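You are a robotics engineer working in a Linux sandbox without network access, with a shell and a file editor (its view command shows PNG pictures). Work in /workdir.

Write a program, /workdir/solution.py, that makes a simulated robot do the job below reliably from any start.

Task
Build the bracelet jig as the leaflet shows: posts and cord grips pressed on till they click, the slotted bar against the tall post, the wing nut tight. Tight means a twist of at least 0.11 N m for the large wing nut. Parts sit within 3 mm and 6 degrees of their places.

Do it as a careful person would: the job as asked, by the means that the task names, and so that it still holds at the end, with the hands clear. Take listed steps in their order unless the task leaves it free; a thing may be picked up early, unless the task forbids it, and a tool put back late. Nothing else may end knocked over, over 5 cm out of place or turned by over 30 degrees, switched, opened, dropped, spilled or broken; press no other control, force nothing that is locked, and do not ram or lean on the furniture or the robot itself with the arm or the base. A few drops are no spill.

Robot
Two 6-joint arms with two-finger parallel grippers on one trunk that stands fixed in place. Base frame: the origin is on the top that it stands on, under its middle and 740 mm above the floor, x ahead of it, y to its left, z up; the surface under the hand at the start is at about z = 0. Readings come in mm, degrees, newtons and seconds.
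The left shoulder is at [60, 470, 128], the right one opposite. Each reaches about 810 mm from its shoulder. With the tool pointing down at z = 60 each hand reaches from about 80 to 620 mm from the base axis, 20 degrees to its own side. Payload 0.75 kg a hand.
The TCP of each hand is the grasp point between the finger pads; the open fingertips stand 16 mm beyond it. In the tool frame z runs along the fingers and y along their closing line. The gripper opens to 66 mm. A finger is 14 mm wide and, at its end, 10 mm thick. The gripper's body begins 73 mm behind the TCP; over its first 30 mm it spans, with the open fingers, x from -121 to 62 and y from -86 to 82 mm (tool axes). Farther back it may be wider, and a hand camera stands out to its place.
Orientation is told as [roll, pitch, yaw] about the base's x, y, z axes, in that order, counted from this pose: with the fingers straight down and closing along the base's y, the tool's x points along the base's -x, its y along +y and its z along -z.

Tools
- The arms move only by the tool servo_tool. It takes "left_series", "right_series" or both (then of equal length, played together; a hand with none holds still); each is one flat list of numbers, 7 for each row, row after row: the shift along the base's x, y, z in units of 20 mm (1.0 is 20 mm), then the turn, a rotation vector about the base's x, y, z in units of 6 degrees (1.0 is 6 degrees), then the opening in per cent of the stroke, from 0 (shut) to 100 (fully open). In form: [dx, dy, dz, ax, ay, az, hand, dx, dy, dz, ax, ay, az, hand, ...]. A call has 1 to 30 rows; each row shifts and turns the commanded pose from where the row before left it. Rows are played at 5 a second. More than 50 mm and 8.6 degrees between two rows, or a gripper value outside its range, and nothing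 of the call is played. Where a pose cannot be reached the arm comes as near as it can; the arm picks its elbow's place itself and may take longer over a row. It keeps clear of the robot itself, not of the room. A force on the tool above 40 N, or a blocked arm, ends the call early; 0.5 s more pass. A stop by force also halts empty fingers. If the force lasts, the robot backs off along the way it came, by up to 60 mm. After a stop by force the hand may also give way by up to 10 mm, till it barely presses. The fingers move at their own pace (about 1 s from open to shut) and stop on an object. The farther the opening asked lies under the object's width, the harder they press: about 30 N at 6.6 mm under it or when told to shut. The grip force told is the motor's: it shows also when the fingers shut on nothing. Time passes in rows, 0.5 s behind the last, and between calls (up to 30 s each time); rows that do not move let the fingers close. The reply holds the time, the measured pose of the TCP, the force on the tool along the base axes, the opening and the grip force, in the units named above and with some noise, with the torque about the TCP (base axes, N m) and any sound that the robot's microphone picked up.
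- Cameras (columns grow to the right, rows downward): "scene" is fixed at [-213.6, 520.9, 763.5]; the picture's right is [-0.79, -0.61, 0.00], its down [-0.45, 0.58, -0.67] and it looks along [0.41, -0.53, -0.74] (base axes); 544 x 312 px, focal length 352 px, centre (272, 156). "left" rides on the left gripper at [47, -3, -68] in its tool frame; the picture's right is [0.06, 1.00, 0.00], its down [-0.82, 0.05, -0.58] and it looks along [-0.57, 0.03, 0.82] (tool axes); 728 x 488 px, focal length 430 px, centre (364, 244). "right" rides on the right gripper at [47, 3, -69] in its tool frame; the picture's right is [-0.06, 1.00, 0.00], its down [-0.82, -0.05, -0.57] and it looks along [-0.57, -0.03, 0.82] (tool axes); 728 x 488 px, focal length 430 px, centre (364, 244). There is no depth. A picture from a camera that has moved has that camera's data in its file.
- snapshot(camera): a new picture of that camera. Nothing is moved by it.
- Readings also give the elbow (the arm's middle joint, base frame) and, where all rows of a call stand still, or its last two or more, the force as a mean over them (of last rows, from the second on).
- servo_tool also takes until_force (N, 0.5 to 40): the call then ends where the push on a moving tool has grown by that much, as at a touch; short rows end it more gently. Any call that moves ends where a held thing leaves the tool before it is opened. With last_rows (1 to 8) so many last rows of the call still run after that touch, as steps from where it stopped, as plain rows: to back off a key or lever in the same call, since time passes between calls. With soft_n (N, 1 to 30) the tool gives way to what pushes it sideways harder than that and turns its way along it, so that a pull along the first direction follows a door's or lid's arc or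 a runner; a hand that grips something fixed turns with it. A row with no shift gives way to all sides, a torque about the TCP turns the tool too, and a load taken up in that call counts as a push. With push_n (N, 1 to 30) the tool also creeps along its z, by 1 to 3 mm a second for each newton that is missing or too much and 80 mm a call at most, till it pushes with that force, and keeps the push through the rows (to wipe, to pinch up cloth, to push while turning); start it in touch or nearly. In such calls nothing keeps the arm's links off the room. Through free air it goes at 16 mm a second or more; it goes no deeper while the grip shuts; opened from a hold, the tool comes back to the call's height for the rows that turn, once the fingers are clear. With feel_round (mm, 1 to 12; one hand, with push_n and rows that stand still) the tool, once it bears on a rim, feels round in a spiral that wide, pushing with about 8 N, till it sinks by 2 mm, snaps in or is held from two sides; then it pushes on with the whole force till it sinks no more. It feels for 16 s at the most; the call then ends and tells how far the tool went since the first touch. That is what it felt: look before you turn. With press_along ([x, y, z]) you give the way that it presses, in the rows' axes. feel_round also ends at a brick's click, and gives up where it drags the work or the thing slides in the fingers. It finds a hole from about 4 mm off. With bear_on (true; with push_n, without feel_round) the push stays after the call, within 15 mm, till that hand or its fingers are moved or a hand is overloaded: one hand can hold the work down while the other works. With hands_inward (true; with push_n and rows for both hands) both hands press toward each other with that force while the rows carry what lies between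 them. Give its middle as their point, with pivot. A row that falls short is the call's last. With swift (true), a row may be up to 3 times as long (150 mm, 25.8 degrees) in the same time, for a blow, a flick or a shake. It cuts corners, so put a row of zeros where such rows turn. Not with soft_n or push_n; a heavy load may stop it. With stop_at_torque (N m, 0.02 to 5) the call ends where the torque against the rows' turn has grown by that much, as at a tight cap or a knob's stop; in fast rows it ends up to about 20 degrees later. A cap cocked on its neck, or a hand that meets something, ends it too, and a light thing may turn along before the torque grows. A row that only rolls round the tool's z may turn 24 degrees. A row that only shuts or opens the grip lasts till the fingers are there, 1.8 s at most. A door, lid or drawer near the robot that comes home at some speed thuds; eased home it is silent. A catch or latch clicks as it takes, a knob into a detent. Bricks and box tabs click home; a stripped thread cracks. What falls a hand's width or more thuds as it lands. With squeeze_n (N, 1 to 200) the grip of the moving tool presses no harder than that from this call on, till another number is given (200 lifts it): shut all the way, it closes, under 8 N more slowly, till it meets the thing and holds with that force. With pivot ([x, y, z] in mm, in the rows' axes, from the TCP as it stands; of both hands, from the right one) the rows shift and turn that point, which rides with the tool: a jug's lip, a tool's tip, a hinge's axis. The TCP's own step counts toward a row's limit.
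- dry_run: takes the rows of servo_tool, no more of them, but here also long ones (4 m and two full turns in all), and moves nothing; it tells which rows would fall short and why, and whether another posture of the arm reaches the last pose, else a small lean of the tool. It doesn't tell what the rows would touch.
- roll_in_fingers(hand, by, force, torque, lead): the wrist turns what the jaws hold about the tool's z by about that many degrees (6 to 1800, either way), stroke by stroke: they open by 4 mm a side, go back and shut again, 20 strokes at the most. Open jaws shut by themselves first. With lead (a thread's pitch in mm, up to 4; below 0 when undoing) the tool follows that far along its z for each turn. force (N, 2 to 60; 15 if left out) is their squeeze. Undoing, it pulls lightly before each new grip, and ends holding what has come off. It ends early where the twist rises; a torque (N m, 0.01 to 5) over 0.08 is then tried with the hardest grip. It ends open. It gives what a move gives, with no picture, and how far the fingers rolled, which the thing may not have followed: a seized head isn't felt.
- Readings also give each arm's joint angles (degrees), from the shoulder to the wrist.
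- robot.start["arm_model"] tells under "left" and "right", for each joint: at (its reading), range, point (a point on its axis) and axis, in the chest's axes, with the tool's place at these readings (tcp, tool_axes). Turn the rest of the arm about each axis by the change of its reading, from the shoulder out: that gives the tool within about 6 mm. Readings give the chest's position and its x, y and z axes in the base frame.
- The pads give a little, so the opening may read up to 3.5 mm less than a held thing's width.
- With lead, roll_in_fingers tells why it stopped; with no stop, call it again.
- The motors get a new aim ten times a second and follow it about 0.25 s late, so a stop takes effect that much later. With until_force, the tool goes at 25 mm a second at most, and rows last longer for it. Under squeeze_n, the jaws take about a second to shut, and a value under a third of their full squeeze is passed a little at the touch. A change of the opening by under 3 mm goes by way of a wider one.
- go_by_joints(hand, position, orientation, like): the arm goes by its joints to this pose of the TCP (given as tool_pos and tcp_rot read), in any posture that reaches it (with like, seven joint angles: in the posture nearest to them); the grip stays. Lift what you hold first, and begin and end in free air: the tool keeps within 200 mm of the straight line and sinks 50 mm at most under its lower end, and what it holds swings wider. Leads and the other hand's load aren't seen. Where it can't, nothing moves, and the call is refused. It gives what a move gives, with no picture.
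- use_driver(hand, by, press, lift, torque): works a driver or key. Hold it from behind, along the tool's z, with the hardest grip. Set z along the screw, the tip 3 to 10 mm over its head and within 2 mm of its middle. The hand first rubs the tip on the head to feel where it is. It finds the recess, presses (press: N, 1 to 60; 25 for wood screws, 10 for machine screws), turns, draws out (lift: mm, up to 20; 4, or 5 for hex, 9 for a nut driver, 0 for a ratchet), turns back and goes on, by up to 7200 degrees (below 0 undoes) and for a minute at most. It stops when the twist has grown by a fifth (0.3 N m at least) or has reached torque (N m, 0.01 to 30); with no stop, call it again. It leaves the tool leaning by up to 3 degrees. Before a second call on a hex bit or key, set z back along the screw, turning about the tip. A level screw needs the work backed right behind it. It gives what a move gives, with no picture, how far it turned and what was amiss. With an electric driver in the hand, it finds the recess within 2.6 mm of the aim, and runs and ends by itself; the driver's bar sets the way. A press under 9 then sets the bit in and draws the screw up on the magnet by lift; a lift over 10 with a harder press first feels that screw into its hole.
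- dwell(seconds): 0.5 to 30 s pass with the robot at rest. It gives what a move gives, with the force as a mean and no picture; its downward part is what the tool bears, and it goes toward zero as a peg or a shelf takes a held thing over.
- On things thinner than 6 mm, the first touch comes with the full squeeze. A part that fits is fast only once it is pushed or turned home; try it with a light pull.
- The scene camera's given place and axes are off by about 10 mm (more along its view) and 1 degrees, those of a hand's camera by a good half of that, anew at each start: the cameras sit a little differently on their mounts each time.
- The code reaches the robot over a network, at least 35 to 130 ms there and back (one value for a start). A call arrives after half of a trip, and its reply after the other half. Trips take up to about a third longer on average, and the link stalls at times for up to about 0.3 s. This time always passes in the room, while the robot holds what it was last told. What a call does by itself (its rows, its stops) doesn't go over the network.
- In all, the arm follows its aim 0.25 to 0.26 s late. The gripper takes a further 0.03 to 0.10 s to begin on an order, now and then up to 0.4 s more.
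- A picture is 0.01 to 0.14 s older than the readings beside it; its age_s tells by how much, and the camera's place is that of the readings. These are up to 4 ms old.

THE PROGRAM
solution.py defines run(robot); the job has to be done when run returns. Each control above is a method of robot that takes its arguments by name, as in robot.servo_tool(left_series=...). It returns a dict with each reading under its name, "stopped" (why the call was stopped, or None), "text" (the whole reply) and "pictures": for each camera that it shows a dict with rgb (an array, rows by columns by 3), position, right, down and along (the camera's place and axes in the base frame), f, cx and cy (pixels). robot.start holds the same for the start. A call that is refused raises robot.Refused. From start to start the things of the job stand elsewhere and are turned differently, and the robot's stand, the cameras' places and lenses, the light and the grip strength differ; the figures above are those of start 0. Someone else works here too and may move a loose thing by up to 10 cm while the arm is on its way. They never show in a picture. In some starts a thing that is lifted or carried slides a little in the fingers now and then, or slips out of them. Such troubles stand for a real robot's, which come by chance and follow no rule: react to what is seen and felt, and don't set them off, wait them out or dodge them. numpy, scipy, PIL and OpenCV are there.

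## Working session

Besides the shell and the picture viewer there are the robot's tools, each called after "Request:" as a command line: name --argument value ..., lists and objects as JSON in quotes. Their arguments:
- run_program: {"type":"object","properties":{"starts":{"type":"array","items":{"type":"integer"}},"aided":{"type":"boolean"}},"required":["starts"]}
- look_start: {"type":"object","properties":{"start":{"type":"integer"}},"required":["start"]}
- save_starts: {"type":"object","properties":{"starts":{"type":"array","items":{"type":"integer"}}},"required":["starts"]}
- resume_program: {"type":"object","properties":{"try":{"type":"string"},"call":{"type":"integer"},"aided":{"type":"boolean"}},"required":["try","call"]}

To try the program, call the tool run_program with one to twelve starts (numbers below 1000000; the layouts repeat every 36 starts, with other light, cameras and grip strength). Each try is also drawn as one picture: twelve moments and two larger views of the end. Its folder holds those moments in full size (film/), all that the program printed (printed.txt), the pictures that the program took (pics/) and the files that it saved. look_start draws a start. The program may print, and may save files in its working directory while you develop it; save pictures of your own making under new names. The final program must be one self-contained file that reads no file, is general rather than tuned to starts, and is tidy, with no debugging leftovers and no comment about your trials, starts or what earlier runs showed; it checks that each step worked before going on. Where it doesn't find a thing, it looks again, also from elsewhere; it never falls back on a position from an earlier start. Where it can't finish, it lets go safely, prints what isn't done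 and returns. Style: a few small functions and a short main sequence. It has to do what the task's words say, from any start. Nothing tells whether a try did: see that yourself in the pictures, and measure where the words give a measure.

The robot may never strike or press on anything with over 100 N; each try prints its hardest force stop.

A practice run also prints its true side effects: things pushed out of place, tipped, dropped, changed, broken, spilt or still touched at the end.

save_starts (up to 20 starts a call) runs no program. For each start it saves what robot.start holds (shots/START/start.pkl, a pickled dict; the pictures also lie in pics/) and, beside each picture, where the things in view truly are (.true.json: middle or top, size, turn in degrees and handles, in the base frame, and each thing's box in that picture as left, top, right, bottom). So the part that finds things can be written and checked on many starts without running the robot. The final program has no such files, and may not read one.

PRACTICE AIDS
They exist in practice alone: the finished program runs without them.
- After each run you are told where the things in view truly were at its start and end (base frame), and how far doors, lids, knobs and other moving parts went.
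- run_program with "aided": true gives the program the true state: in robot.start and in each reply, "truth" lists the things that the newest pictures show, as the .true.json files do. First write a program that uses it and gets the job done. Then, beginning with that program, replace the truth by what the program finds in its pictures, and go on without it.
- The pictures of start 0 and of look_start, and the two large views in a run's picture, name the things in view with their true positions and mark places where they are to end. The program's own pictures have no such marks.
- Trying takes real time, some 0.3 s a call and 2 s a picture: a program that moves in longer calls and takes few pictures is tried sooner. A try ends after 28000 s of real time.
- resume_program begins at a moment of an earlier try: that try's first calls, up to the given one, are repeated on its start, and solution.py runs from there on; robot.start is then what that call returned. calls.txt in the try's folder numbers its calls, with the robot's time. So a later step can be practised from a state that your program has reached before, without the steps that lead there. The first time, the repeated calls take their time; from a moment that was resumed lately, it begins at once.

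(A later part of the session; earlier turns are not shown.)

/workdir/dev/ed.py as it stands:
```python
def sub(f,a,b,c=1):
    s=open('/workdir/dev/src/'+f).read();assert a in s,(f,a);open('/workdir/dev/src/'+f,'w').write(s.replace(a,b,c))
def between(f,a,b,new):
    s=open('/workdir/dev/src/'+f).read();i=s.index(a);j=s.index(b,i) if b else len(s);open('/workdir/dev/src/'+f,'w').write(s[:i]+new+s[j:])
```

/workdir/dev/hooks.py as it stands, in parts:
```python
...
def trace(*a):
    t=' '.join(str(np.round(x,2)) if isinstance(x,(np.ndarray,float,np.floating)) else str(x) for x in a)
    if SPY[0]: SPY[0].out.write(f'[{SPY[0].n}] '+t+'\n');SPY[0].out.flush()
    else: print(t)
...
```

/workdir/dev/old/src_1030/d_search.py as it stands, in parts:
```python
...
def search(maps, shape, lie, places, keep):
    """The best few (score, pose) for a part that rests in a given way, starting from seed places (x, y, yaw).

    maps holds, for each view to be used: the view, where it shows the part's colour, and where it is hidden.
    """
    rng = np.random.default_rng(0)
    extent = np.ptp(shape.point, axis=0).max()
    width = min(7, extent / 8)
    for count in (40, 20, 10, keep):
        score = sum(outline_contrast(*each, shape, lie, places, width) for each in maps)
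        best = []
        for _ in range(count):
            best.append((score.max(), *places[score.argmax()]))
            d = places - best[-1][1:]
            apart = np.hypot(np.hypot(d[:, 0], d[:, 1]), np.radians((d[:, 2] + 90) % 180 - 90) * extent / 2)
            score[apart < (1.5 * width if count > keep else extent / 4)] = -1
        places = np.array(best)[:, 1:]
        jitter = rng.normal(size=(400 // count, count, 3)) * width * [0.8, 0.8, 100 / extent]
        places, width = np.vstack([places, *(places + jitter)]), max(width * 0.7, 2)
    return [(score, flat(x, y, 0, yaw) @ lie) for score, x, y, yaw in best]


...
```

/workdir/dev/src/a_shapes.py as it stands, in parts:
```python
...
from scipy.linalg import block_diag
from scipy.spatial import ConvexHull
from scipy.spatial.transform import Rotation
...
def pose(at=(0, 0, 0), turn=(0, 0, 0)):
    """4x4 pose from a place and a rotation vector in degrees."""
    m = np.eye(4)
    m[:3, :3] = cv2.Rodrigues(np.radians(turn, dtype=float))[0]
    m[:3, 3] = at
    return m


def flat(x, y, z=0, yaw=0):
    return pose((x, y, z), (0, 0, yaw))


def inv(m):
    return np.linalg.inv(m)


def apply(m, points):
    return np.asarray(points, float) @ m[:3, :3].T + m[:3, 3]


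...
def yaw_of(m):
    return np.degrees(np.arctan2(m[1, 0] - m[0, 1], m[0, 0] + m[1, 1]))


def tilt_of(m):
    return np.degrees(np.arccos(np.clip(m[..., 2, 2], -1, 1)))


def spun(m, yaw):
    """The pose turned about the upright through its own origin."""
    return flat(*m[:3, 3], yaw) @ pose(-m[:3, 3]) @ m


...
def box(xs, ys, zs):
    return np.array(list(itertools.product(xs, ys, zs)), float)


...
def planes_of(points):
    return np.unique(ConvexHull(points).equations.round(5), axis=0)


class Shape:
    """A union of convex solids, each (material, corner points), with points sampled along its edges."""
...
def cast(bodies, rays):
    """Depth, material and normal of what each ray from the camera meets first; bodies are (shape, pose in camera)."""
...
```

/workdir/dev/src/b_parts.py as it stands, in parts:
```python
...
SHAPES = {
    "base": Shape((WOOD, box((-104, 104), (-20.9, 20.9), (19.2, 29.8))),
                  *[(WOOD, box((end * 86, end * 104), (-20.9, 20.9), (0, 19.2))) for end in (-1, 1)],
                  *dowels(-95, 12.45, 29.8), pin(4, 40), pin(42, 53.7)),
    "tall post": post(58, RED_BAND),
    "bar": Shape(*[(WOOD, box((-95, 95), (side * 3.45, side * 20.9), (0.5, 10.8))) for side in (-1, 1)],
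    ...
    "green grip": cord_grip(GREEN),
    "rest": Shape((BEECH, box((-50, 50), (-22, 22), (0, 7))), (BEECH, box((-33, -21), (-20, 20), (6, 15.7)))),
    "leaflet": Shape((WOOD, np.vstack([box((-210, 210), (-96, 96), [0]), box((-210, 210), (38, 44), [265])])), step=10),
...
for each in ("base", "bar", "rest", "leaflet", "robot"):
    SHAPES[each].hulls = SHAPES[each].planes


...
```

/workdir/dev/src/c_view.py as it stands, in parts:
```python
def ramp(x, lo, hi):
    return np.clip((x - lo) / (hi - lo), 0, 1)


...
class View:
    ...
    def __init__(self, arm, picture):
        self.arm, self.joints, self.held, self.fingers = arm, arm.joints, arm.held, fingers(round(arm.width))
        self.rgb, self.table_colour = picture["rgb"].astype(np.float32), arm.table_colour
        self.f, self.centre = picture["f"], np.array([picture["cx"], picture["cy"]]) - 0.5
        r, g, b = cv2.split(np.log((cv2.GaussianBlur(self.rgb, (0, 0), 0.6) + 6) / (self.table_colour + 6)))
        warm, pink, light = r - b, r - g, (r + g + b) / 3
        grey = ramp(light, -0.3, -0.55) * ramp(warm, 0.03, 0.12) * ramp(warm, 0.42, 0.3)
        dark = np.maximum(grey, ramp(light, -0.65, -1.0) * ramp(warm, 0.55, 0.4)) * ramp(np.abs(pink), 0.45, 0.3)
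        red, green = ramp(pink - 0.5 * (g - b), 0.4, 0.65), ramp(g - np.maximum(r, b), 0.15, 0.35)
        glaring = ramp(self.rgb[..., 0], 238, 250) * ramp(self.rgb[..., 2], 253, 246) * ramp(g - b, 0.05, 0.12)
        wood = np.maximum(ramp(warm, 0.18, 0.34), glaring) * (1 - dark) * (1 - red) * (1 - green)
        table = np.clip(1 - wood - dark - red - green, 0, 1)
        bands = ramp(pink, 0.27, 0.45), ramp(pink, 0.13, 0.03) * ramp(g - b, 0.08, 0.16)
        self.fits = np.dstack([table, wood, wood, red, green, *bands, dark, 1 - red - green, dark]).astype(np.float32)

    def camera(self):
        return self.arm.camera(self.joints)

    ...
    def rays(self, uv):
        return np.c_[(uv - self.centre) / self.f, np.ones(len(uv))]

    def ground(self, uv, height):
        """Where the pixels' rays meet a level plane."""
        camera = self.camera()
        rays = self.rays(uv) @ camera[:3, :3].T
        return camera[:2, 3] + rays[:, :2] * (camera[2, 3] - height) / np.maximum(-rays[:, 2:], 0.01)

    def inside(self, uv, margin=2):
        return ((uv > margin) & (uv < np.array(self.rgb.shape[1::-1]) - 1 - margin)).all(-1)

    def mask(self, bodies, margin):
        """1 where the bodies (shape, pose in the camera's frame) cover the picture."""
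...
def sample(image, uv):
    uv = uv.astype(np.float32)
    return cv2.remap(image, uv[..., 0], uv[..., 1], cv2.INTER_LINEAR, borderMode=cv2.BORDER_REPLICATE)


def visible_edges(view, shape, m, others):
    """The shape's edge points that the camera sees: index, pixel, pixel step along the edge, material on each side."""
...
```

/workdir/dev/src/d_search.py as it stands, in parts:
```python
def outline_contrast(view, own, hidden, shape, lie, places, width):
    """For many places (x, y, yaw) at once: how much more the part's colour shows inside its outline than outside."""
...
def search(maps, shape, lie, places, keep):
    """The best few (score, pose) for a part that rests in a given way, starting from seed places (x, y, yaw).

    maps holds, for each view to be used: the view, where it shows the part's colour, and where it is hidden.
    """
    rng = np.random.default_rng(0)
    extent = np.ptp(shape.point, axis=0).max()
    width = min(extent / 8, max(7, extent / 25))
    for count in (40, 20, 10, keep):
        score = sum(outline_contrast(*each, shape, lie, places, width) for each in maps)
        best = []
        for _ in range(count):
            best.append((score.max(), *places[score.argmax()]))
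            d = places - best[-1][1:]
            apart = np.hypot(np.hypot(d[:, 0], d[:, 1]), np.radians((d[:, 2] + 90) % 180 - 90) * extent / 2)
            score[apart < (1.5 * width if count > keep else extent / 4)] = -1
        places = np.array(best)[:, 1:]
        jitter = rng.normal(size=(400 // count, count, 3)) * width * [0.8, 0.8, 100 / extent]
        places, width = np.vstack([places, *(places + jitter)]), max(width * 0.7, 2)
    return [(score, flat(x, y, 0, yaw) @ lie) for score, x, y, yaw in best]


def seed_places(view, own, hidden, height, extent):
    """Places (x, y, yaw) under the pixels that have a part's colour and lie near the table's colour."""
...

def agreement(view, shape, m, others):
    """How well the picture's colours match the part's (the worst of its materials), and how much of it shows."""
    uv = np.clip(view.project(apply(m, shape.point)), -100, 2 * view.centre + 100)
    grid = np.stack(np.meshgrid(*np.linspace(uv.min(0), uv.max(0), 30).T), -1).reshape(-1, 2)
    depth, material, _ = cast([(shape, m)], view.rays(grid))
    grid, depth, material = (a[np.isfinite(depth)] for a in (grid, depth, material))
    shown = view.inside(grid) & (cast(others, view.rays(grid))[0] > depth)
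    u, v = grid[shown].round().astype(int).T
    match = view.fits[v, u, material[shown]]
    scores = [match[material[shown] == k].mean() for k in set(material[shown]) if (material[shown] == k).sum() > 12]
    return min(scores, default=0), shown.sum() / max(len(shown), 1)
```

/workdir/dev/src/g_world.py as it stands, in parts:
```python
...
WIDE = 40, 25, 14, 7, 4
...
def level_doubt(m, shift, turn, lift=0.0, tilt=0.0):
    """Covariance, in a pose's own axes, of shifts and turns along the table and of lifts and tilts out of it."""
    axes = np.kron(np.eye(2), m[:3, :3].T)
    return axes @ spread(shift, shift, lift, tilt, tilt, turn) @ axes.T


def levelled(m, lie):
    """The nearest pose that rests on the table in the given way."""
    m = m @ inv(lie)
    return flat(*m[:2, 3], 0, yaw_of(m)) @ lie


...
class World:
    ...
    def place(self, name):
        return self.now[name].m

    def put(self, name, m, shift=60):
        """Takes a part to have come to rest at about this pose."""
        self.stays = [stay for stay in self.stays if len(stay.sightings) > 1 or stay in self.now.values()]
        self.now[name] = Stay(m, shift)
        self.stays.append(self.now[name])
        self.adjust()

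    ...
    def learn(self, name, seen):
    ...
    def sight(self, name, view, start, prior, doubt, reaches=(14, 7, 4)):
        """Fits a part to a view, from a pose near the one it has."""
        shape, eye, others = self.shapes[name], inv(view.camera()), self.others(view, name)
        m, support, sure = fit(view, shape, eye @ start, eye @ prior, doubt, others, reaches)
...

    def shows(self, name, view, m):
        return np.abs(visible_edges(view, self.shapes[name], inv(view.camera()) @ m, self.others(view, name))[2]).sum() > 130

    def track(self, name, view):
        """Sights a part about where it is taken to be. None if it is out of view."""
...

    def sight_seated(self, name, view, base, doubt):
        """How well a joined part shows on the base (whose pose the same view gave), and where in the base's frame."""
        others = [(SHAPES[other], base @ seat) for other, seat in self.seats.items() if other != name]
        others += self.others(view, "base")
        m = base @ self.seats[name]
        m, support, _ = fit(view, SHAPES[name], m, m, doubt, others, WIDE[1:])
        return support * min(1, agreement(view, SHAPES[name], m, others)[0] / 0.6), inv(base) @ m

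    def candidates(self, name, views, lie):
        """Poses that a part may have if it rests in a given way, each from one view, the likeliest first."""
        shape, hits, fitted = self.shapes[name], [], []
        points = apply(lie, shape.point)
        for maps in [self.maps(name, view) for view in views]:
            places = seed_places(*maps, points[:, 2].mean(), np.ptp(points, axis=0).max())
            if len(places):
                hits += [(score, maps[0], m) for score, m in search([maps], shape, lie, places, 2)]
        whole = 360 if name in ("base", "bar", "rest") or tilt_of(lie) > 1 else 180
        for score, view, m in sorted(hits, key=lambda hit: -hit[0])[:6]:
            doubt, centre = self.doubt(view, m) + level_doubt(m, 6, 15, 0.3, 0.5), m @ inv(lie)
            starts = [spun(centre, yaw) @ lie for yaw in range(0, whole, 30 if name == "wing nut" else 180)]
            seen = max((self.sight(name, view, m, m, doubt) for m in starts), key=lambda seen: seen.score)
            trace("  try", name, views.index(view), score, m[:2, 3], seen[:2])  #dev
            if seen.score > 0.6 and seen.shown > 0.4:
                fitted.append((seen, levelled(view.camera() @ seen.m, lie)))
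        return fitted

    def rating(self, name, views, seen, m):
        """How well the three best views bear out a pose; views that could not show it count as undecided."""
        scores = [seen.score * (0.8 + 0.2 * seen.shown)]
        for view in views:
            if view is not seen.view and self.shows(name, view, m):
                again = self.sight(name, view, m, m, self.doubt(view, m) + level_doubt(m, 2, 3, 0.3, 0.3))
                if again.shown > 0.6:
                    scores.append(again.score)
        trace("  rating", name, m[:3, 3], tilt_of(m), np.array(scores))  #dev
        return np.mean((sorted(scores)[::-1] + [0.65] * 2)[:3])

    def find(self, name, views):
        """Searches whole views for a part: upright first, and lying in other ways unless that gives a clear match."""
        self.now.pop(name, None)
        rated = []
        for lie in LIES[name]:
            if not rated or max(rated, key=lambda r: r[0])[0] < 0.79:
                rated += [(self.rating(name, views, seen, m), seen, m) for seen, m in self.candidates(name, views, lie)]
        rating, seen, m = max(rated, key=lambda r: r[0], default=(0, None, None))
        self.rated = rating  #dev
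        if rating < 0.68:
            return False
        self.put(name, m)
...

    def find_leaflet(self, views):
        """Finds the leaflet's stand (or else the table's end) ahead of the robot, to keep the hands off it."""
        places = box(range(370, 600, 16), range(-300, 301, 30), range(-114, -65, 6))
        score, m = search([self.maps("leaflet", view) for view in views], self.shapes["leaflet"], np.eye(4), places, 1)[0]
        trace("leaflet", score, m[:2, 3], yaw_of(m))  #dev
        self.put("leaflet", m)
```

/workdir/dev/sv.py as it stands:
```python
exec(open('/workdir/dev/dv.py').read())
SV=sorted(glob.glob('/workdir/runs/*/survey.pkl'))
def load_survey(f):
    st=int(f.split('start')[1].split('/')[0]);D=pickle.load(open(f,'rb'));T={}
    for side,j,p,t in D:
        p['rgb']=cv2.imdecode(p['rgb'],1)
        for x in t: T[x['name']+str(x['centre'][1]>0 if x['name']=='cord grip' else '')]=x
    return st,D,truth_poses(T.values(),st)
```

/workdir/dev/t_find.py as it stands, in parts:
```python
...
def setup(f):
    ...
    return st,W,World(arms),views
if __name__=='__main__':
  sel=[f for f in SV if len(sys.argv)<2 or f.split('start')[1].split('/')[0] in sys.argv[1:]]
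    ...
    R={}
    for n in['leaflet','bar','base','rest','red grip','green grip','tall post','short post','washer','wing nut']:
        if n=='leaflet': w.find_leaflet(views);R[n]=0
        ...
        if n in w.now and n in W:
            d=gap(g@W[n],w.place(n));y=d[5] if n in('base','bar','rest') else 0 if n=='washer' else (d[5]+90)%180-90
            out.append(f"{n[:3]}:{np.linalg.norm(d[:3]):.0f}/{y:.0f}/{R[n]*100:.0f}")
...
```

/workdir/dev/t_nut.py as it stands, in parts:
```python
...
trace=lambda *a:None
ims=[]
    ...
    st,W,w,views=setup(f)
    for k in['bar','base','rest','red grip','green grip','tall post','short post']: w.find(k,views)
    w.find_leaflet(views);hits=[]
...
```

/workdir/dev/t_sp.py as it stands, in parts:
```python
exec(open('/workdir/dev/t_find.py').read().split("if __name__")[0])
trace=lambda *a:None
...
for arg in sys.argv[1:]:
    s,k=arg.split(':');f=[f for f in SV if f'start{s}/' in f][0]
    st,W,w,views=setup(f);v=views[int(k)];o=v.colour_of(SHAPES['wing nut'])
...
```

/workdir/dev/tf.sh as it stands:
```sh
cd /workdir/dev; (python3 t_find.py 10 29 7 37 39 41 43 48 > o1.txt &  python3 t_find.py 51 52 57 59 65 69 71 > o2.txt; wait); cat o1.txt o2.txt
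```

```bash
cd /workdir/dev; python3 - <<'E'
from ed import *
between('g_world.py','    def shows(self','    def sight_seated','''    def track(self, name, view, m=None):
        """Sights a part about where it is taken to be, or about the given pose. None if it is out of view."""
        shape, stay = self.shapes[name], self.now.get(name)
        m = stay.m if m is None else m
        if np.abs(visible_edges(view, shape, inv(view.camera()) @ m, self.others(view, name))[2]).sum() < 130:
            return None
        doubt = self.doubt(view, m, stay) + level_doubt(m, 2, 2, 0.3, 0.3)
        seen = self.sight(name, view, m, m, doubt)
        if seen.score < 0.85:
            shift = min(np.sqrt(np.trace(doubt[:3, :3])), 20)
            places = np.random.default_rng(0).normal(size=(600, 3)) * [shift, shift, 5] + [*m[:2, 3], 0]
            start = search([self.maps(name, view)], shape, pose([*-m[:2, 3], 0]) @ m, places, 1)[0][1]
            tries = seen, self.sight(name, view, start, m, doubt), self.sight(name, view, m, m, doubt, WIDE)
            misses = [gap(inv(view.camera()) @ m, s.m) for s in tries]
            seen = tries[np.argmax([s.score - 0.002 * x @ inv(doubt) @ x for s, x in zip(tries, misses)])]
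        return seen

''')
between('g_world.py','    def candidates(self','    def find_leaflet','''    def candidates(self, name, views, lie):
        """The few likeliest (sighting, pose) of a part that rests in a given way, each from one view."""
        shape, hits, fitted = self.shapes[name], [], []
        points = apply(lie, shape.point)
        for maps in [self.maps(name, view) for view in views]:
            places = seed_places(*maps, points[:, 2].mean(), np.ptp(points, axis=0).max())
            if len(places):
                hits += [(score, maps[0], m) for score, m in search([maps], shape, lie, places, 2)]
        whole = 360 if name in ("base", "bar", "rest") or tilt_of(lie) > 1 else 180
        for score, view, m in sorted(hits, key=lambda hit: -hit[0])[:6]:
            doubt = self.doubt(view, m) + level_doubt(m, 6, 15, 0.3, 0.5)
            starts = [spun(m @ inv(lie), yaw) @ lie for yaw in range(0, whole, 30 if name == "wing nut" else 180)]
            seen = max((self.sight(name, view, m, m, doubt) for m in starts), key=lambda seen: seen.score)
            trace("  try", name, views.index(view), score, m[:2, 3], np.array(seen[:2]))  #dev
            if seen.score > 0.65 and seen.shown > 0.4:
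                fitted.append((seen, levelled(view.camera() @ seen.m, lie)))
        return sorted(fitted, key=lambda f: -f[0].score * (0.7 + 0.3 * f[0].shown))[:3]

    def rating(self, name, views, seen, m):
        """How well the three best views bear out a pose; missing views count as undecided."""
        others = [self.track(name, view, m) for view in views if view is not seen.view]
        scores = [seen.score * (0.8 + 0.2 * seen.shown)] + [s.score for s in others if s and s.shown > 0.6]
        trace("  rating", name, m[:3, 3], tilt_of(m), np.array(scores))  #dev
        return np.mean((sorted(scores)[::-1] + [0.72] * 2)[:3])

    def find(self, name, views):
        """Searches whole views for a part: as it should lie, and in other ways unless that gives a clear match."""
        self.now.pop(name, None)
        rated = []
        for k, lie in enumerate(LIES[name]):
            if not any(rating > 0.8 for _, rating, _, _ in rated):
                for seen, m in self.candidates(name, views, lie):
                    rating = self.rating(name, views, seen, m)
                    rated.append((rating - 0.06 * (k > 0), rating, seen, m))
        self.rated = max([r[1] for r in rated], default=0)  #dev
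        rated = [r for r in rated if r[1] > 0.735]
        if not rated:
            return False
        _, _, seen, m = max(rated, key=lambda r: r[0])
        self.put(name, m)
        self.learn(name, seen)
        for view in sorted(views, key=lambda v: v.arm is not seen.view.arm):
            again = view is not seen.view and self.track(name, view)
            if again and again.score > 0.8:
                self.learn(name, again)
        return True

''')
s=open('t_find.py').read()
s=s.replace("['leaflet','bar','base','rest','red grip','green grip','tall post','short post','washer','wing nut']","['bar','base','rest','red grip','green grip','leaflet','tall post','short post','washer','wing nut']")
s=s.replace("d=gap(g@W[n],w.place(n));","d=gap(g@W[n],w.place(n));d[2]*=(n!='wing nut');")
open('t_find.py','w').write(s)
E
bash tf.sh
```

```text
10 bas:0/-0/92 tal:2/-1/93 bar:1/-1/97 was:1/0/95 win:2/0/82 sho:3/-0/87 red:3/-0/84 gre:3/-1/84 res:1/-1/94 lea:60/5/0 16s
29 bas:0/0/96 tal:1/-0/86 bar:0/0/93 was:1/0/90 win:9/4/81 sho:1/0/93 red:4/0/84 gre:1/-0/85 res:1/0/94 lea:134/-21/0 17s
7 bas:0/0/95 tal:1/-1/90 bar:1/-0/96 was:0/0/94 win:0/-0/91 sho:1/0/85 red:1/0/85 gre:0/0/88 res:1/-0/95 lea:703/4/0 15s
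37 bas:0/-0/95 tal:1/-0/79 bar:1/1/97 was:1/0/95 win:1/-0/90 sho:1/0/84 red:2/0/88 gre:1/0/84 res:0/-0/94 lea:38/2/0 17s
39 bas:0/-0/91 tal:3/1/90 bar:1/-0/97 was:1/0/94 win:--63 sho:1/1/86 red:1/0/89 gre:5/-0/84 res:2/-180/87 lea:131/-3/0 19s
41 bas:0/0/97 tal:1/0/95 bar:1/-0/97 was:1/0/91 win:1/-0/85 sho:0/-0/92 red:2/-0/85 gre:1/-0/86 res:1/180/89 lea:3/-0/0 15s
43 bas:0/-0/96 tal:1/-0/94 bar:0/-0/97 was:1/0/93 win:9/-15/74 sho:0/0/94 red:1/0/86 gre:1/0/88 res:1/-0/95 lea:679/3/0 18s
48 bas:0/0/96 tal:1/-0/92 bar:0/-0/97 was:1/0/94 win:1/1/81 sho:0/0/94 red:1/1/84 gre:1/1/85 res:1/0/95 lea:11/-1/0 17s
51 bas:0/0/87 tal:0/-0/88 bar:1/0/88 was:1/0/93 win:0/-0/86 sho:0/-0/83 red:1/-0/87 gre:1/-0/85 res:0/-0/94 lea:31/2/0 19s
52 bas:0/0/95 tal:1/-0/83 bar:4/-0/97 was:2/0/90 win:4/-12/76 sho:3/-1/94 red:3/0/86 gre:1/-1/86 res:1/-0/94 lea:66/-1/0 20s
57 bas:0/0/93 tal:1/-0/95 bar:1/-0/97 was:0/0/94 win:6/-70/77 sho:0/0/93 red:1/0/87 gre:1/0/80 res:0/0/93 lea:33/-0/0 18s
59 bas:0/-0/96 tal:3/-1/90 bar:2/-0/80 was:4/0/98 win:376/-59/77 sho:1/-1/83 red:1/0/84 gre:5/-0/85 res:4/179/94 lea:665/-7/0 19s
65 bas:0/0/96 tal:1/-0/92 bar:0/0/97 was:1/0/89 win:9/6/78 sho:1/0/94 red:1/-0/86 gre:1/0/88 res:1/0/93 lea:42/4/0 19s
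69 bas:0/0/93 tal:0/-0/88 bar:1/1/97 was:1/0/94 win:1/0/93 sho:1/-0/83 red:1/0/85 gre:1/0/85 res:2/-0/93 lea:7/1/0 15s
71 bas:0/-0/85 tal:1/0/95 bar:0/-0/97 was:1/0/96 win:1/-0/90 sho:0/0/87 red:0/0/88 gre:1/0/84 res:1/1/96 lea:4/0/0 14s
```

```bash
cd /workdir/dev; python3 - <<'E'
from ed import *
sub('b_parts.py','''"rest": Shape((BEECH, box((-50, 50), (-22, 22), (0, 7))), (BEECH, box((-33, -21), (-20, 20), (6, 15.7)))),''','''"rest": Shape((BEECH, box((-50, 50), (-22, 22), (0, 7)))),''')
sub('b_parts.py','''    SHAPES[each].hulls = SHAPES[each].planes
''','''    SHAPES[each].hulls = list(SHAPES[each].planes)
SHAPES["rest"].hulls += [planes_of(box((end * 21, end * 33), (-20, 20), (0, 15.7))) for end in (-1, 1)]
''')
sub('g_world.py','("base", "bar", "rest") or','("base", "bar") or')
s=open('t_find.py').read().replace("('base','bar','rest')","('base','bar')");open('t_find.py','w').write(s)
s=open('t_nut.py').read().replace("'tall post','short post']: w.find(k,views)","'tall post','short post','washer']: w.find(k,views)").replace("[:8]","[:6]").replace("W=1460","W=1100");open('t_nut.py','w').write(s)
E
python3 t_nut.py 39 43 52 57 59
```

```text
(no output)
```

View /workdir/dev/m.png

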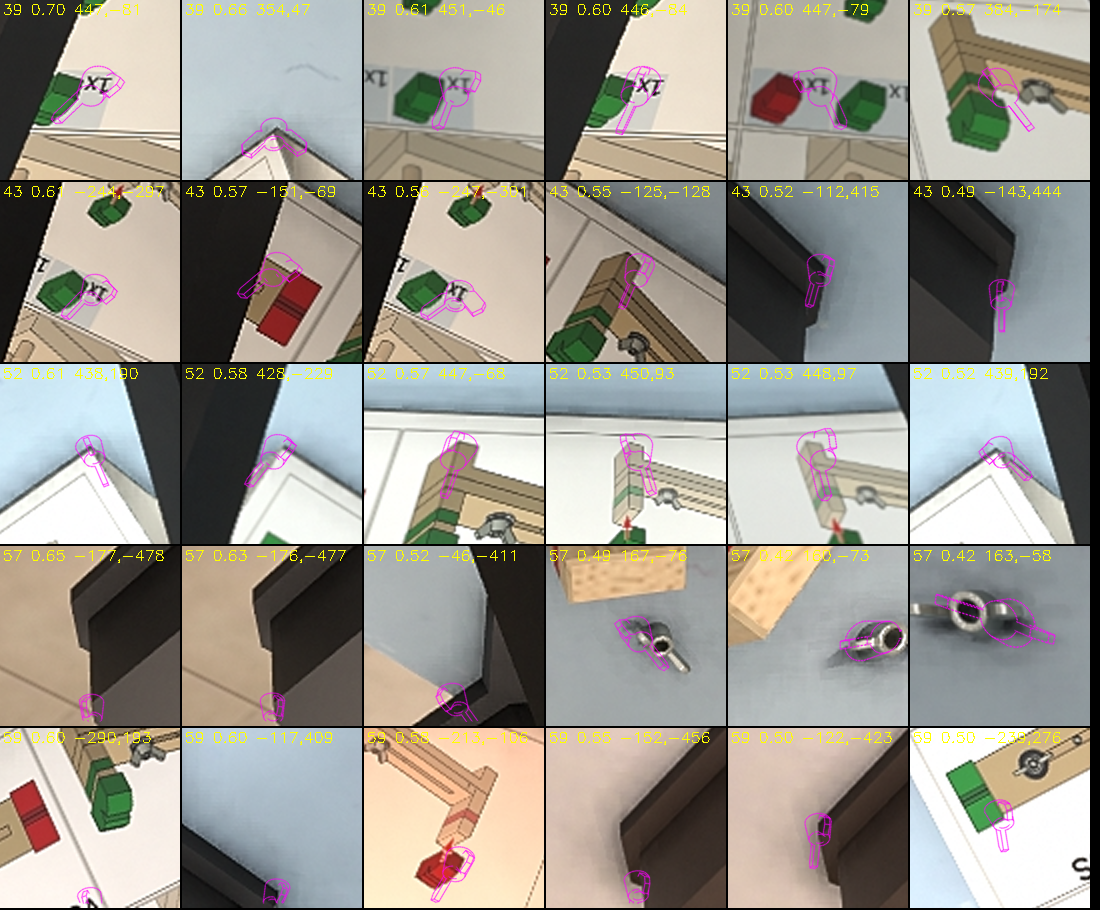

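```bash
cd /workdir/dev; python3 - <<'E'
from ed import *
sub('d_search.py','''def agreement(''','''def lone_specks(view, own, hidden, height):
    """The two (score, place) where a small speckled patch best stands alone on the table."""
    own, clutter = own * (1 - hidden), np.maximum(own, 1 - view.fits[..., TABLE]) * (1 - hidden)
    lone, found = cv2.GaussianBlur(own, (0, 0), 9) - 2 * cv2.blur(clutter, (91, 91)), []
    for _ in range(2):
        _, score, _, pixel = cv2.minMaxLoc(lone)
        found.append((score, flat(*view.ground(np.array([pixel]), height)[0])))
        cv2.circle(lone, pixel, 40, -1, -1)
    return found


def agreement(''')
between('g_world.py','''            places = seed_places(*maps''','''        whole = 360''','''            height = points[:, 2].mean()
            if name == "wing nut":
                hits += [(score, maps[0], m @ lie) for score, m in lone_specks(*maps, height)]
            elif len(places := seed_places(*maps, height, np.ptp(points, axis=0).max())):
                hits += [(score, maps[0], m) for score, m in search([maps], shape, lie, places, 2)]
''')
E
bash tf.sh
```

```text
10 bas:0/0/92 tal:2/-1/93 bar:1/-1/97 was:1/0/95 win:2/0/82 sho:3/-0/87 red:3/0/85 gre:3/-1/84 res:1/-1/96 lea:60/3/0 14s
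29 bas:0/-0/96 tal:1/-0/86 bar:0/0/93 was:1/0/89 win:9/3/82 sho:1/0/93 red:4/0/84 gre:1/-0/86 res:1/0/96 lea:132/-21/0 14s
7 bas:0/-0/95 tal:1/-1/90 bar:1/-0/96 was:0/0/93 win:0/-0/91 sho:1/0/85 red:1/0/85 gre:0/0/88 res:1/-0/97 lea:723/4/0 15s
37 bas:0/0/95 tal:1/-0/79 bar:1/1/97 was:1/0/95 win:1/0/89 sho:1/0/84 red:2/0/88 gre:1/0/84 res:0/-0/98 lea:38/2/0 17s
39 bas:0/0/91 tal:3/1/91 bar:1/-0/97 was:1/0/94 win:--66 sho:1/1/86 red:1/-0/89 gre:5/-0/84 res:2/0/93 lea:133/-2/0 18s
41 bas:0/0/97 tal:1/0/95 bar:1/-0/97 was:1/0/91 win:1/1/85 sho:0/-0/92 red:2/-0/85 gre:1/-0/86 res:1/-0/94 lea:3/0/0 17s
43 bas:0/-0/96 tal:1/-0/94 bar:0/-0/97 was:1/0/92 win:1/1/90 sho:0/0/94 red:1/0/86 gre:1/0/88 res:1/-0/97 lea:673/3/0 15s
48 bas:0/-0/96 tal:1/-0/92 bar:0/-0/97 was:1/0/94 win:0/1/82 sho:0/0/94 red:1/1/84 gre:1/0/85 res:1/0/97 lea:7/0/0 16s
51 bas:0/-0/87 tal:0/-0/88 bar:1/0/88 was:1/0/93 win:0/-0/86 sho:0/-0/83 red:1/-0/87 gre:1/-0/85 res:0/-0/96 lea:31/2/0 17s
52 bas:0/0/95 tal:1/-0/83 bar:4/-0/97 was:2/0/89 win:2/-1/89 sho:3/-1/94 red:3/0/86 gre:1/-1/86 res:2/-0/96 lea:64/-1/0 14s
57 bas:0/-0/93 tal:1/-0/95 bar:1/-0/97 was:1/0/94 win:1/0/92 sho:0/1/93 red:1/0/87 gre:2/0/80 res:1/-0/96 lea:6/-1/0 15s
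59 bas:0/-0/96 tal:3/-1/90 bar:2/-0/80 was:4/0/97 win:3/-1/92 sho:1/-1/83 red:1/0/84 gre:5/-0/85 res:4/-1/98 lea:662/-6/0 16s
65 bas:0/-0/96 tal:1/-0/92 bar:0/0/97 was:1/0/89 win:9/5/81 sho:1/0/94 red:1/-0/86 gre:1/0/88 res:1/0/97 lea:42/4/0 17s
69 bas:0/0/93 tal:0/-0/88 bar:1/1/97 was:1/0/94 win:1/0/94 sho:1/-0/83 red:1/0/86 gre:1/0/85 res:2/-0/97 lea:2/-1/0 16s
71 bas:0/-0/85 tal:1/0/95 bar:0/-0/97 was:1/0/96 win:1/-0/90 sho:0/0/86 red:0/0/88 gre:1/0/84 res:1/1/98 lea:4/0/0 14s
```

```bash
cd /workdir/dev; cat > t_l2.py <<'E'
exec(open('/workdir/dev/t_find.py').read().split("if __name__")[0])
trace=lambda *a:None
for s in sys.argv[1:]:
    f=[f for f in SV if f'start{s}/' in f][0]
    st,W,w,views=setup(f)
    for k in['bar','base','rest','red grip','green grip']: w.find(k,views)
    g=w.place('base')@inv(W['base']);L=g@W['leaflet'];maps=[w.maps('leaflet',v) for v in views];w.find_leaflet(views);M=w.place('leaflet')
    P=np.array([[*m[:2,3],yaw_of(m)] for m in(L,M)]);print(s,P.round().tolist())
    for wd in(17,8,4): print(np.array([outline_contrast(*e,SHAPES['leaflet'],np.eye(4),P,wd) for e in maps]).T)
E
python3 t_l2.py 39 29 10
```

```text
39 [[432.0, -168.0, -95.0], [557.0, -215.0, -97.0]]
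[[ 0.07  0.    0.01  0.    0.    0.09  0.08  0.08  0.    0.  ]
 [ 0.12  0.    0.    0.    0.    0.3   0.14 -0.    0.    0.  ]]
[[0.08 0.   0.04 0.   0.   0.08 0.09 0.07 0.   0.  ]
 [0.12 0.   0.   0.   0.   0.28 0.14 0.   0.   0.  ]]
[[ 0.07  0.    0.03  0.    0.    0.09  0.03  0.    0.    0.  ]
 [ 0.07  0.    0.    0.    0.    0.2   0.07 -0.    0.    0.  ]]
29 [[502.0, -143.0, -82.0], [574.0, -32.0, -103.0]]
[[0.07 0.   0.   0.   0.16 0.1  0.   0.  ]
 [0.   0.   0.   0.   0.13 0.04 0.   0.  ]]
[[0.08 0.   0.   0.   0.11 0.06 0.   0.  ]
 [0.04 0.   0.   0.   0.21 0.16 0.   0.  ]]
[[0.   0.   0.   0.   0.02 0.03 0.   0.  ]
 [0.02 0.   0.   0.   0.08 0.14 0.   0.  ]]
10 [[501.0, 139.0, -96.0], [539.0, 183.0, -93.0]]
[[0.13 0.12 0.   0.   0.04 0.   0.   0.  ]
 [0.04 0.   0.   0.   0.09 0.   0.   0.  ]]
[[0.1  0.05 0.   0.   0.06 0.   0.   0.  ]
 [0.15 0.08 0.   0.   0.16 0.   0.   0.  ]]
[[0.04 0.   0.   0.   0.08 0.   0.   0.  ]
 [0.05 0.07 0.   0.   0.13 0.   0.   0.  ]]
```

```bash
cd /workdir/dev; python3 - <<'E'
from ed import *
sub('a_shapes.py','from scipy.spatial import ConvexHull','from scipy.optimize import differential_evolution\nfrom scipy.spatial import ConvexHull')
sub('c_view.py','''        self.fits = np.dstack''','''        self.paper = ramp(warm, 0.06, 0.16) > 0.5
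        self.fits = np.dstack''')
sub('c_view.py','ramp(warm, 0.06, 0.16) > 0.5','warm > 0.11')
between('g_world.py','    def find_leaflet',None,'''    def find_leaflet(self, views):
        """Finds the leaflet's stand (or else the table's end) ahead of the robot, to keep the hands off it."""
        self.now.pop("leaflet", None)
        grid, rows = box(range(4, 728, 10), range(4, 488, 10), [0])[:, :2].astype(int), []
        for view in views:
            uv = grid[(view.ground(grid, 0)[:, 0] > 290) & (view.mask(self.others(view), 6)[grid[:, 1], grid[:, 0]] == 0)]
            rows += [np.c_[np.tile(view.camera()[:3, 3], (len(uv), 1)), view.ground(uv, 0), 0 * uv[:, 0], view.paper[uv[:, 1], uv[:, 0]]]]
        eyes, grounds, paper = np.split(np.vstack(rows), [3, 6], axis=1)

        def misfit(place):
            eye, ground = (apply(inv(flat(*place[:2], 0, place[2])), points) for points in (eyes, grounds))
            before, behind = (p[:, 1] + 96 - 0.506 * p[:, 2] for p in (eye, ground))
            along = eye[:, 0] + (ground - eye)[:, 0] * before / (before - behind)
            return np.sum(((behind > 0) & (np.abs(along) < 210)) != paper[:, 0])

        x, y, yaw = differential_evolution(misfit, [(380, 650), (-300, 300), (-115, -65)], seed=0, polish=False).x
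        trace("leaflet", x, y, yaw)  #dev
        self.put("leaflet", flat(x, y, 0, yaw))
''')
sub('d_search.py','width = min(extent / 8, max(7, extent / 25))','width = min(7, extent / 8)')
E
bash tf.sh | awk '{print $1,$6,$11,$12}'
```

```text
10 win:3/0/82 lea:7/-1/0 13s
29 win:9/3/82 lea:5/-0/0 14s
7 win:0/-0/91 lea:647/3/0 13s
37 win:1/-0/90 lea:2/-0/0 14s
39 win:--66 lea:2/0/0 16s
41 win:1/1/85 lea:3/-0/0 13s
43 win:1/1/90 lea:672/3/0 14s
48 win:0/1/82 lea:4/-0/0 15s
51 win:0/-0/86 lea:2/1/0 16s
52 win:2/-1/89 lea:7/-1/0 13s
57 win:1/0/92 lea:2/-0/0 13s
59 win:3/-1/92 lea:687/-6/0 16s
65 win:9/5/81 lea:2/0/0 16s
69 win:1/0/94 lea:1/0/0 13s
71 win:1/-0/90 lea:3/0/0 13s
```

```bash
cd /workdir/dev; python3 t_find.py 39 | grep -E "wing"
```

```text
  try wing nut 6 0.49 [ 267.96 -246.87] [0.84 1.  ]
  try wing nut 7 0.47 [ 266.66 -246.  ] [0.85 1.  ]
  try wing nut 8 0.31 [ 321.33 -360.5 ] [0.81 0.11]
  try wing nut 3 0.11 [40.53 35.4 ] [0.57 0.27]
  try wing nut 0 0.06 [414.25 227.83] [0.32 1.  ]
  try wing nut 1 0.06 [409.82 232.54] [0.34 1.  ]
  rating wing nut [ 266.13 -247.18    0.  ] 0.0 [0.85 0.85 0.28]
  rating wing nut [ 266.62 -245.72    0.  ] 0.0 [0.84 0.85 0.28]
  try wing nut 6 0.49 [ 268.29 -239.81] [0.71 1.  ]
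  try wing nut 7 0.47 [ 267.33 -238.97] [0.74 1.  ]
  try wing nut 8 0.31 [ 321.9  -354.47] [0.96 0.04]
  try wing nut 3 0.11 [40.02 41.54] [0.63 0.28]
  try wing nut 0 0.06 [415.15 235.15] [0.28 1.  ]
  try wing nut 1 0.06 [410.65 238.85] [0.29 1.  ]
  rating wing nut [ 258.92 -251.09    7.  ] 101.0 [0.74 0.71 0.17]
  rating wing nut [ 262.79 -250.99    7.  ] 101.0 [0.71 0.75 0.17]
```

```bash
cd /workdir/dev; python3 - <<'E'
from ed import *
sub('c_view.py','self.paper = warm > 0.11','self.paper, self.black = warm > 0.11, (light < -1) & (np.abs(warm) < 0.45) & (np.abs(pink) < 0.3)')
sub('d_search.py','''    shown = view.inside(grid) & (cast(others, view.rays(grid))[0] > depth)
''','''    shown = view.inside(grid) & (cast(others, view.rays(grid))[0] > depth)
    if len(grid):
        shown &= (material == DARK) | (sample(view.black.astype(np.float32), grid[None])[0] < 0.5)
''')
E
bash tf.sh
```

```text
10 bas:0/-0/89 tal:3/-1/93 bar:1/-0/92 was:2/0/95 win:3/0/82 sho:2/-0/87 red:2/0/84 gre:3/-1/84 res:2/-1/96 lea:7/-1/0 13s
29 bas:0/-0/96 tal:1/-0/87 bar:0/0/93 was:1/0/88 win:9/2/81 sho:1/0/93 red:4/0/84 gre:1/0/85 res:1/0/96 lea:5/-0/0 14s
7 bas:0/0/95 tal:1/-1/90 bar:1/-0/96 was:0/0/93 win:0/-0/91 sho:1/0/86 red:1/0/85 gre:0/0/88 res:1/-0/97 lea:647/4/0 13s
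37 bas:0/0/95 tal:1/-0/79 bar:1/1/97 was:1/0/95 win:1/-0/90 sho:1/0/85 red:2/0/88 gre:1/0/84 res:0/-0/98 lea:2/-0/0 15s
39 bas:0/-0/91 tal:3/1/90 bar:1/-0/97 was:1/0/93 win:--66 sho:1/1/86 red:1/0/89 gre:5/-0/84 res:2/0/93 lea:2/0/0 17s
41 bas:0/0/97 tal:1/0/96 bar:0/-0/97 was:1/0/91 win:2/1/85 sho:1/-0/92 red:2/-0/84 gre:1/-0/86 res:1/-0/93 lea:3/-0/0 13s
43 bas:0/0/96 tal:1/-0/95 bar:0/-0/95 was:1/0/93 win:1/1/90 sho:0/0/94 red:1/0/86 gre:1/0/88 res:1/-0/97 lea:672/3/0 14s
48 bas:0/0/96 tal:1/-0/92 bar:0/0/98 was:1/0/94 win:0/1/82 sho:0/0/94 red:1/1/83 gre:1/1/85 res:1/0/97 lea:4/-0/0 15s
51 bas:0/-0/87 tal:0/-0/89 bar:0/0/88 was:1/0/94 win:0/-1/86 sho:0/-0/83 red:1/-0/87 gre:1/-0/85 res:0/-0/96 lea:2/1/0 16s
52 bas:0/0/95 tal:1/-0/83 bar:4/-0/97 was:2/0/89 win:2/-1/89 sho:3/-1/94 red:3/0/86 gre:1/-1/86 res:2/-0/96 lea:6/-1/0 13s
57 bas:0/0/93 tal:1/-0/95 bar:1/-0/97 was:1/0/94 win:1/0/91 sho:0/0/93 red:1/0/87 gre:2/0/81 res:1/-0/96 lea:3/-0/0 14s
59 bas:0/-0/96 tal:3/-1/90 bar:2/-0/80 was:4/0/98 win:3/-1/92 sho:1/-0/82 red:1/0/84 gre:5/-0/85 res:4/-1/98 lea:687/-6/0 17s
65 bas:0/0/96 tal:1/-0/92 bar:0/0/97 was:1/0/89 win:9/5/81 sho:1/0/94 red:1/-0/86 gre:1/0/88 res:1/0/97 lea:2/0/0 16s
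69 bas:0/0/93 tal:0/-0/87 bar:1/1/97 was:1/0/93 win:1/0/94 sho:1/-0/83 red:1/0/85 gre:1/0/85 res:2/-0/97 lea:3/0/0 12s
71 bas:0/0/85 tal:1/0/95 bar:0/-0/97 was:1/0/95 win:1/-0/90 sho:0/0/86 red:0/0/88 gre:1/0/84 res:1/1/98 lea:2/0/0 12s
```

```bash
cd /workdir/dev; python3 - <<'E'
from ed import *
sub('g_world.py','''        others = [self.track(name, view, m) for view in views if view is not seen.view]
        scores = [seen.score * (0.8 + 0.2 * seen.shown)] + [s.score for s in others if s and s.shown > 0.6]
''','''        others = [self.track(name, view, m) for view in views if view is not seen.view
                  and agreement(view, self.shapes[name], inv(view.camera()) @ m, self.others(view, name))[1] > 0.6]
        scores = [seen.score * (0.8 + 0.2 * seen.shown)] + [other.score for other in others if other]
''')
E
bash tf.sh | awk '{print $1,$3,$6,$7,$12}' | paste - - - ; sed -n 1,200p src/g_world.py | grep -n "def "
```

```text
10 tal:4/-1/93 win:4/0/82 sho:2/-0/87 11s	29 tal:1/-0/87 win:9/2/81 sho:1/0/93 14s	7 tal:1/-1/90 win:0/-0/91 sho:1/0/86 12s
37 tal:1/-0/79 win:1/-0/90 sho:1/0/85 14s	39 tal:3/1/90 win:2/-1/81 sho:1/1/86 14s	41 tal:1/0/96 win:2/1/85 sho:1/-0/92 12s
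43 tal:1/-0/95 win:1/1/90 sho:0/0/94 13s	48 tal:1/-0/92 win:0/1/82 sho:0/-0/94 14s	51 tal:0/-0/88 win:0/-1/86 sho:0/0/83 14s
52 tal:1/-0/83 win:2/-1/89 sho:3/-1/94 12s	57 tal:1/-0/95 win:1/1/92 sho:0/0/93 12s	59 tal:3/-1/89 win:3/-1/92 sho:1/-1/83 15s
65 tal:1/-0/92 win:9/5/81 sho:1/0/94 15s	69 tal:0/-0/87 win:1/0/94 sho:1/-0/83 12s	71 tal:1/0/95 win:1/-0/90 sho:0/0/86 12s
10:def level_doubt(m, shift, turn, lift=0.0, tilt=0.0):
16:def levelled(m, lie):
25:    def __init__(self, m, shift):
34:    def __init__(self, arms):
39:    def place(self, name):
42:    def put(self, name, m, shift=60):
49:    def join(self, name, seat):
58:    def rates(self, arm, joints, m, stay=None):
68:    def adjust(self):
86:    def doubt(self, view, m, stay=None):
90:    def learn(self, name, seen):
99:    def others(self, view, *names):
108:    def maps(self, name, view):
113:    def sight(self, name, view, start, prior, doubt, reaches=(14, 7, 4)):
120:    def track(self, name, view, m=None):
137:    def sight_seated(self, name, view, base, doubt):
145:    def candidates(self, name, views, lie):
165:    def rating(self, name, views, seen, m):
173:    def find(self, name, views):
195:    def find_leaflet(self, views):
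```

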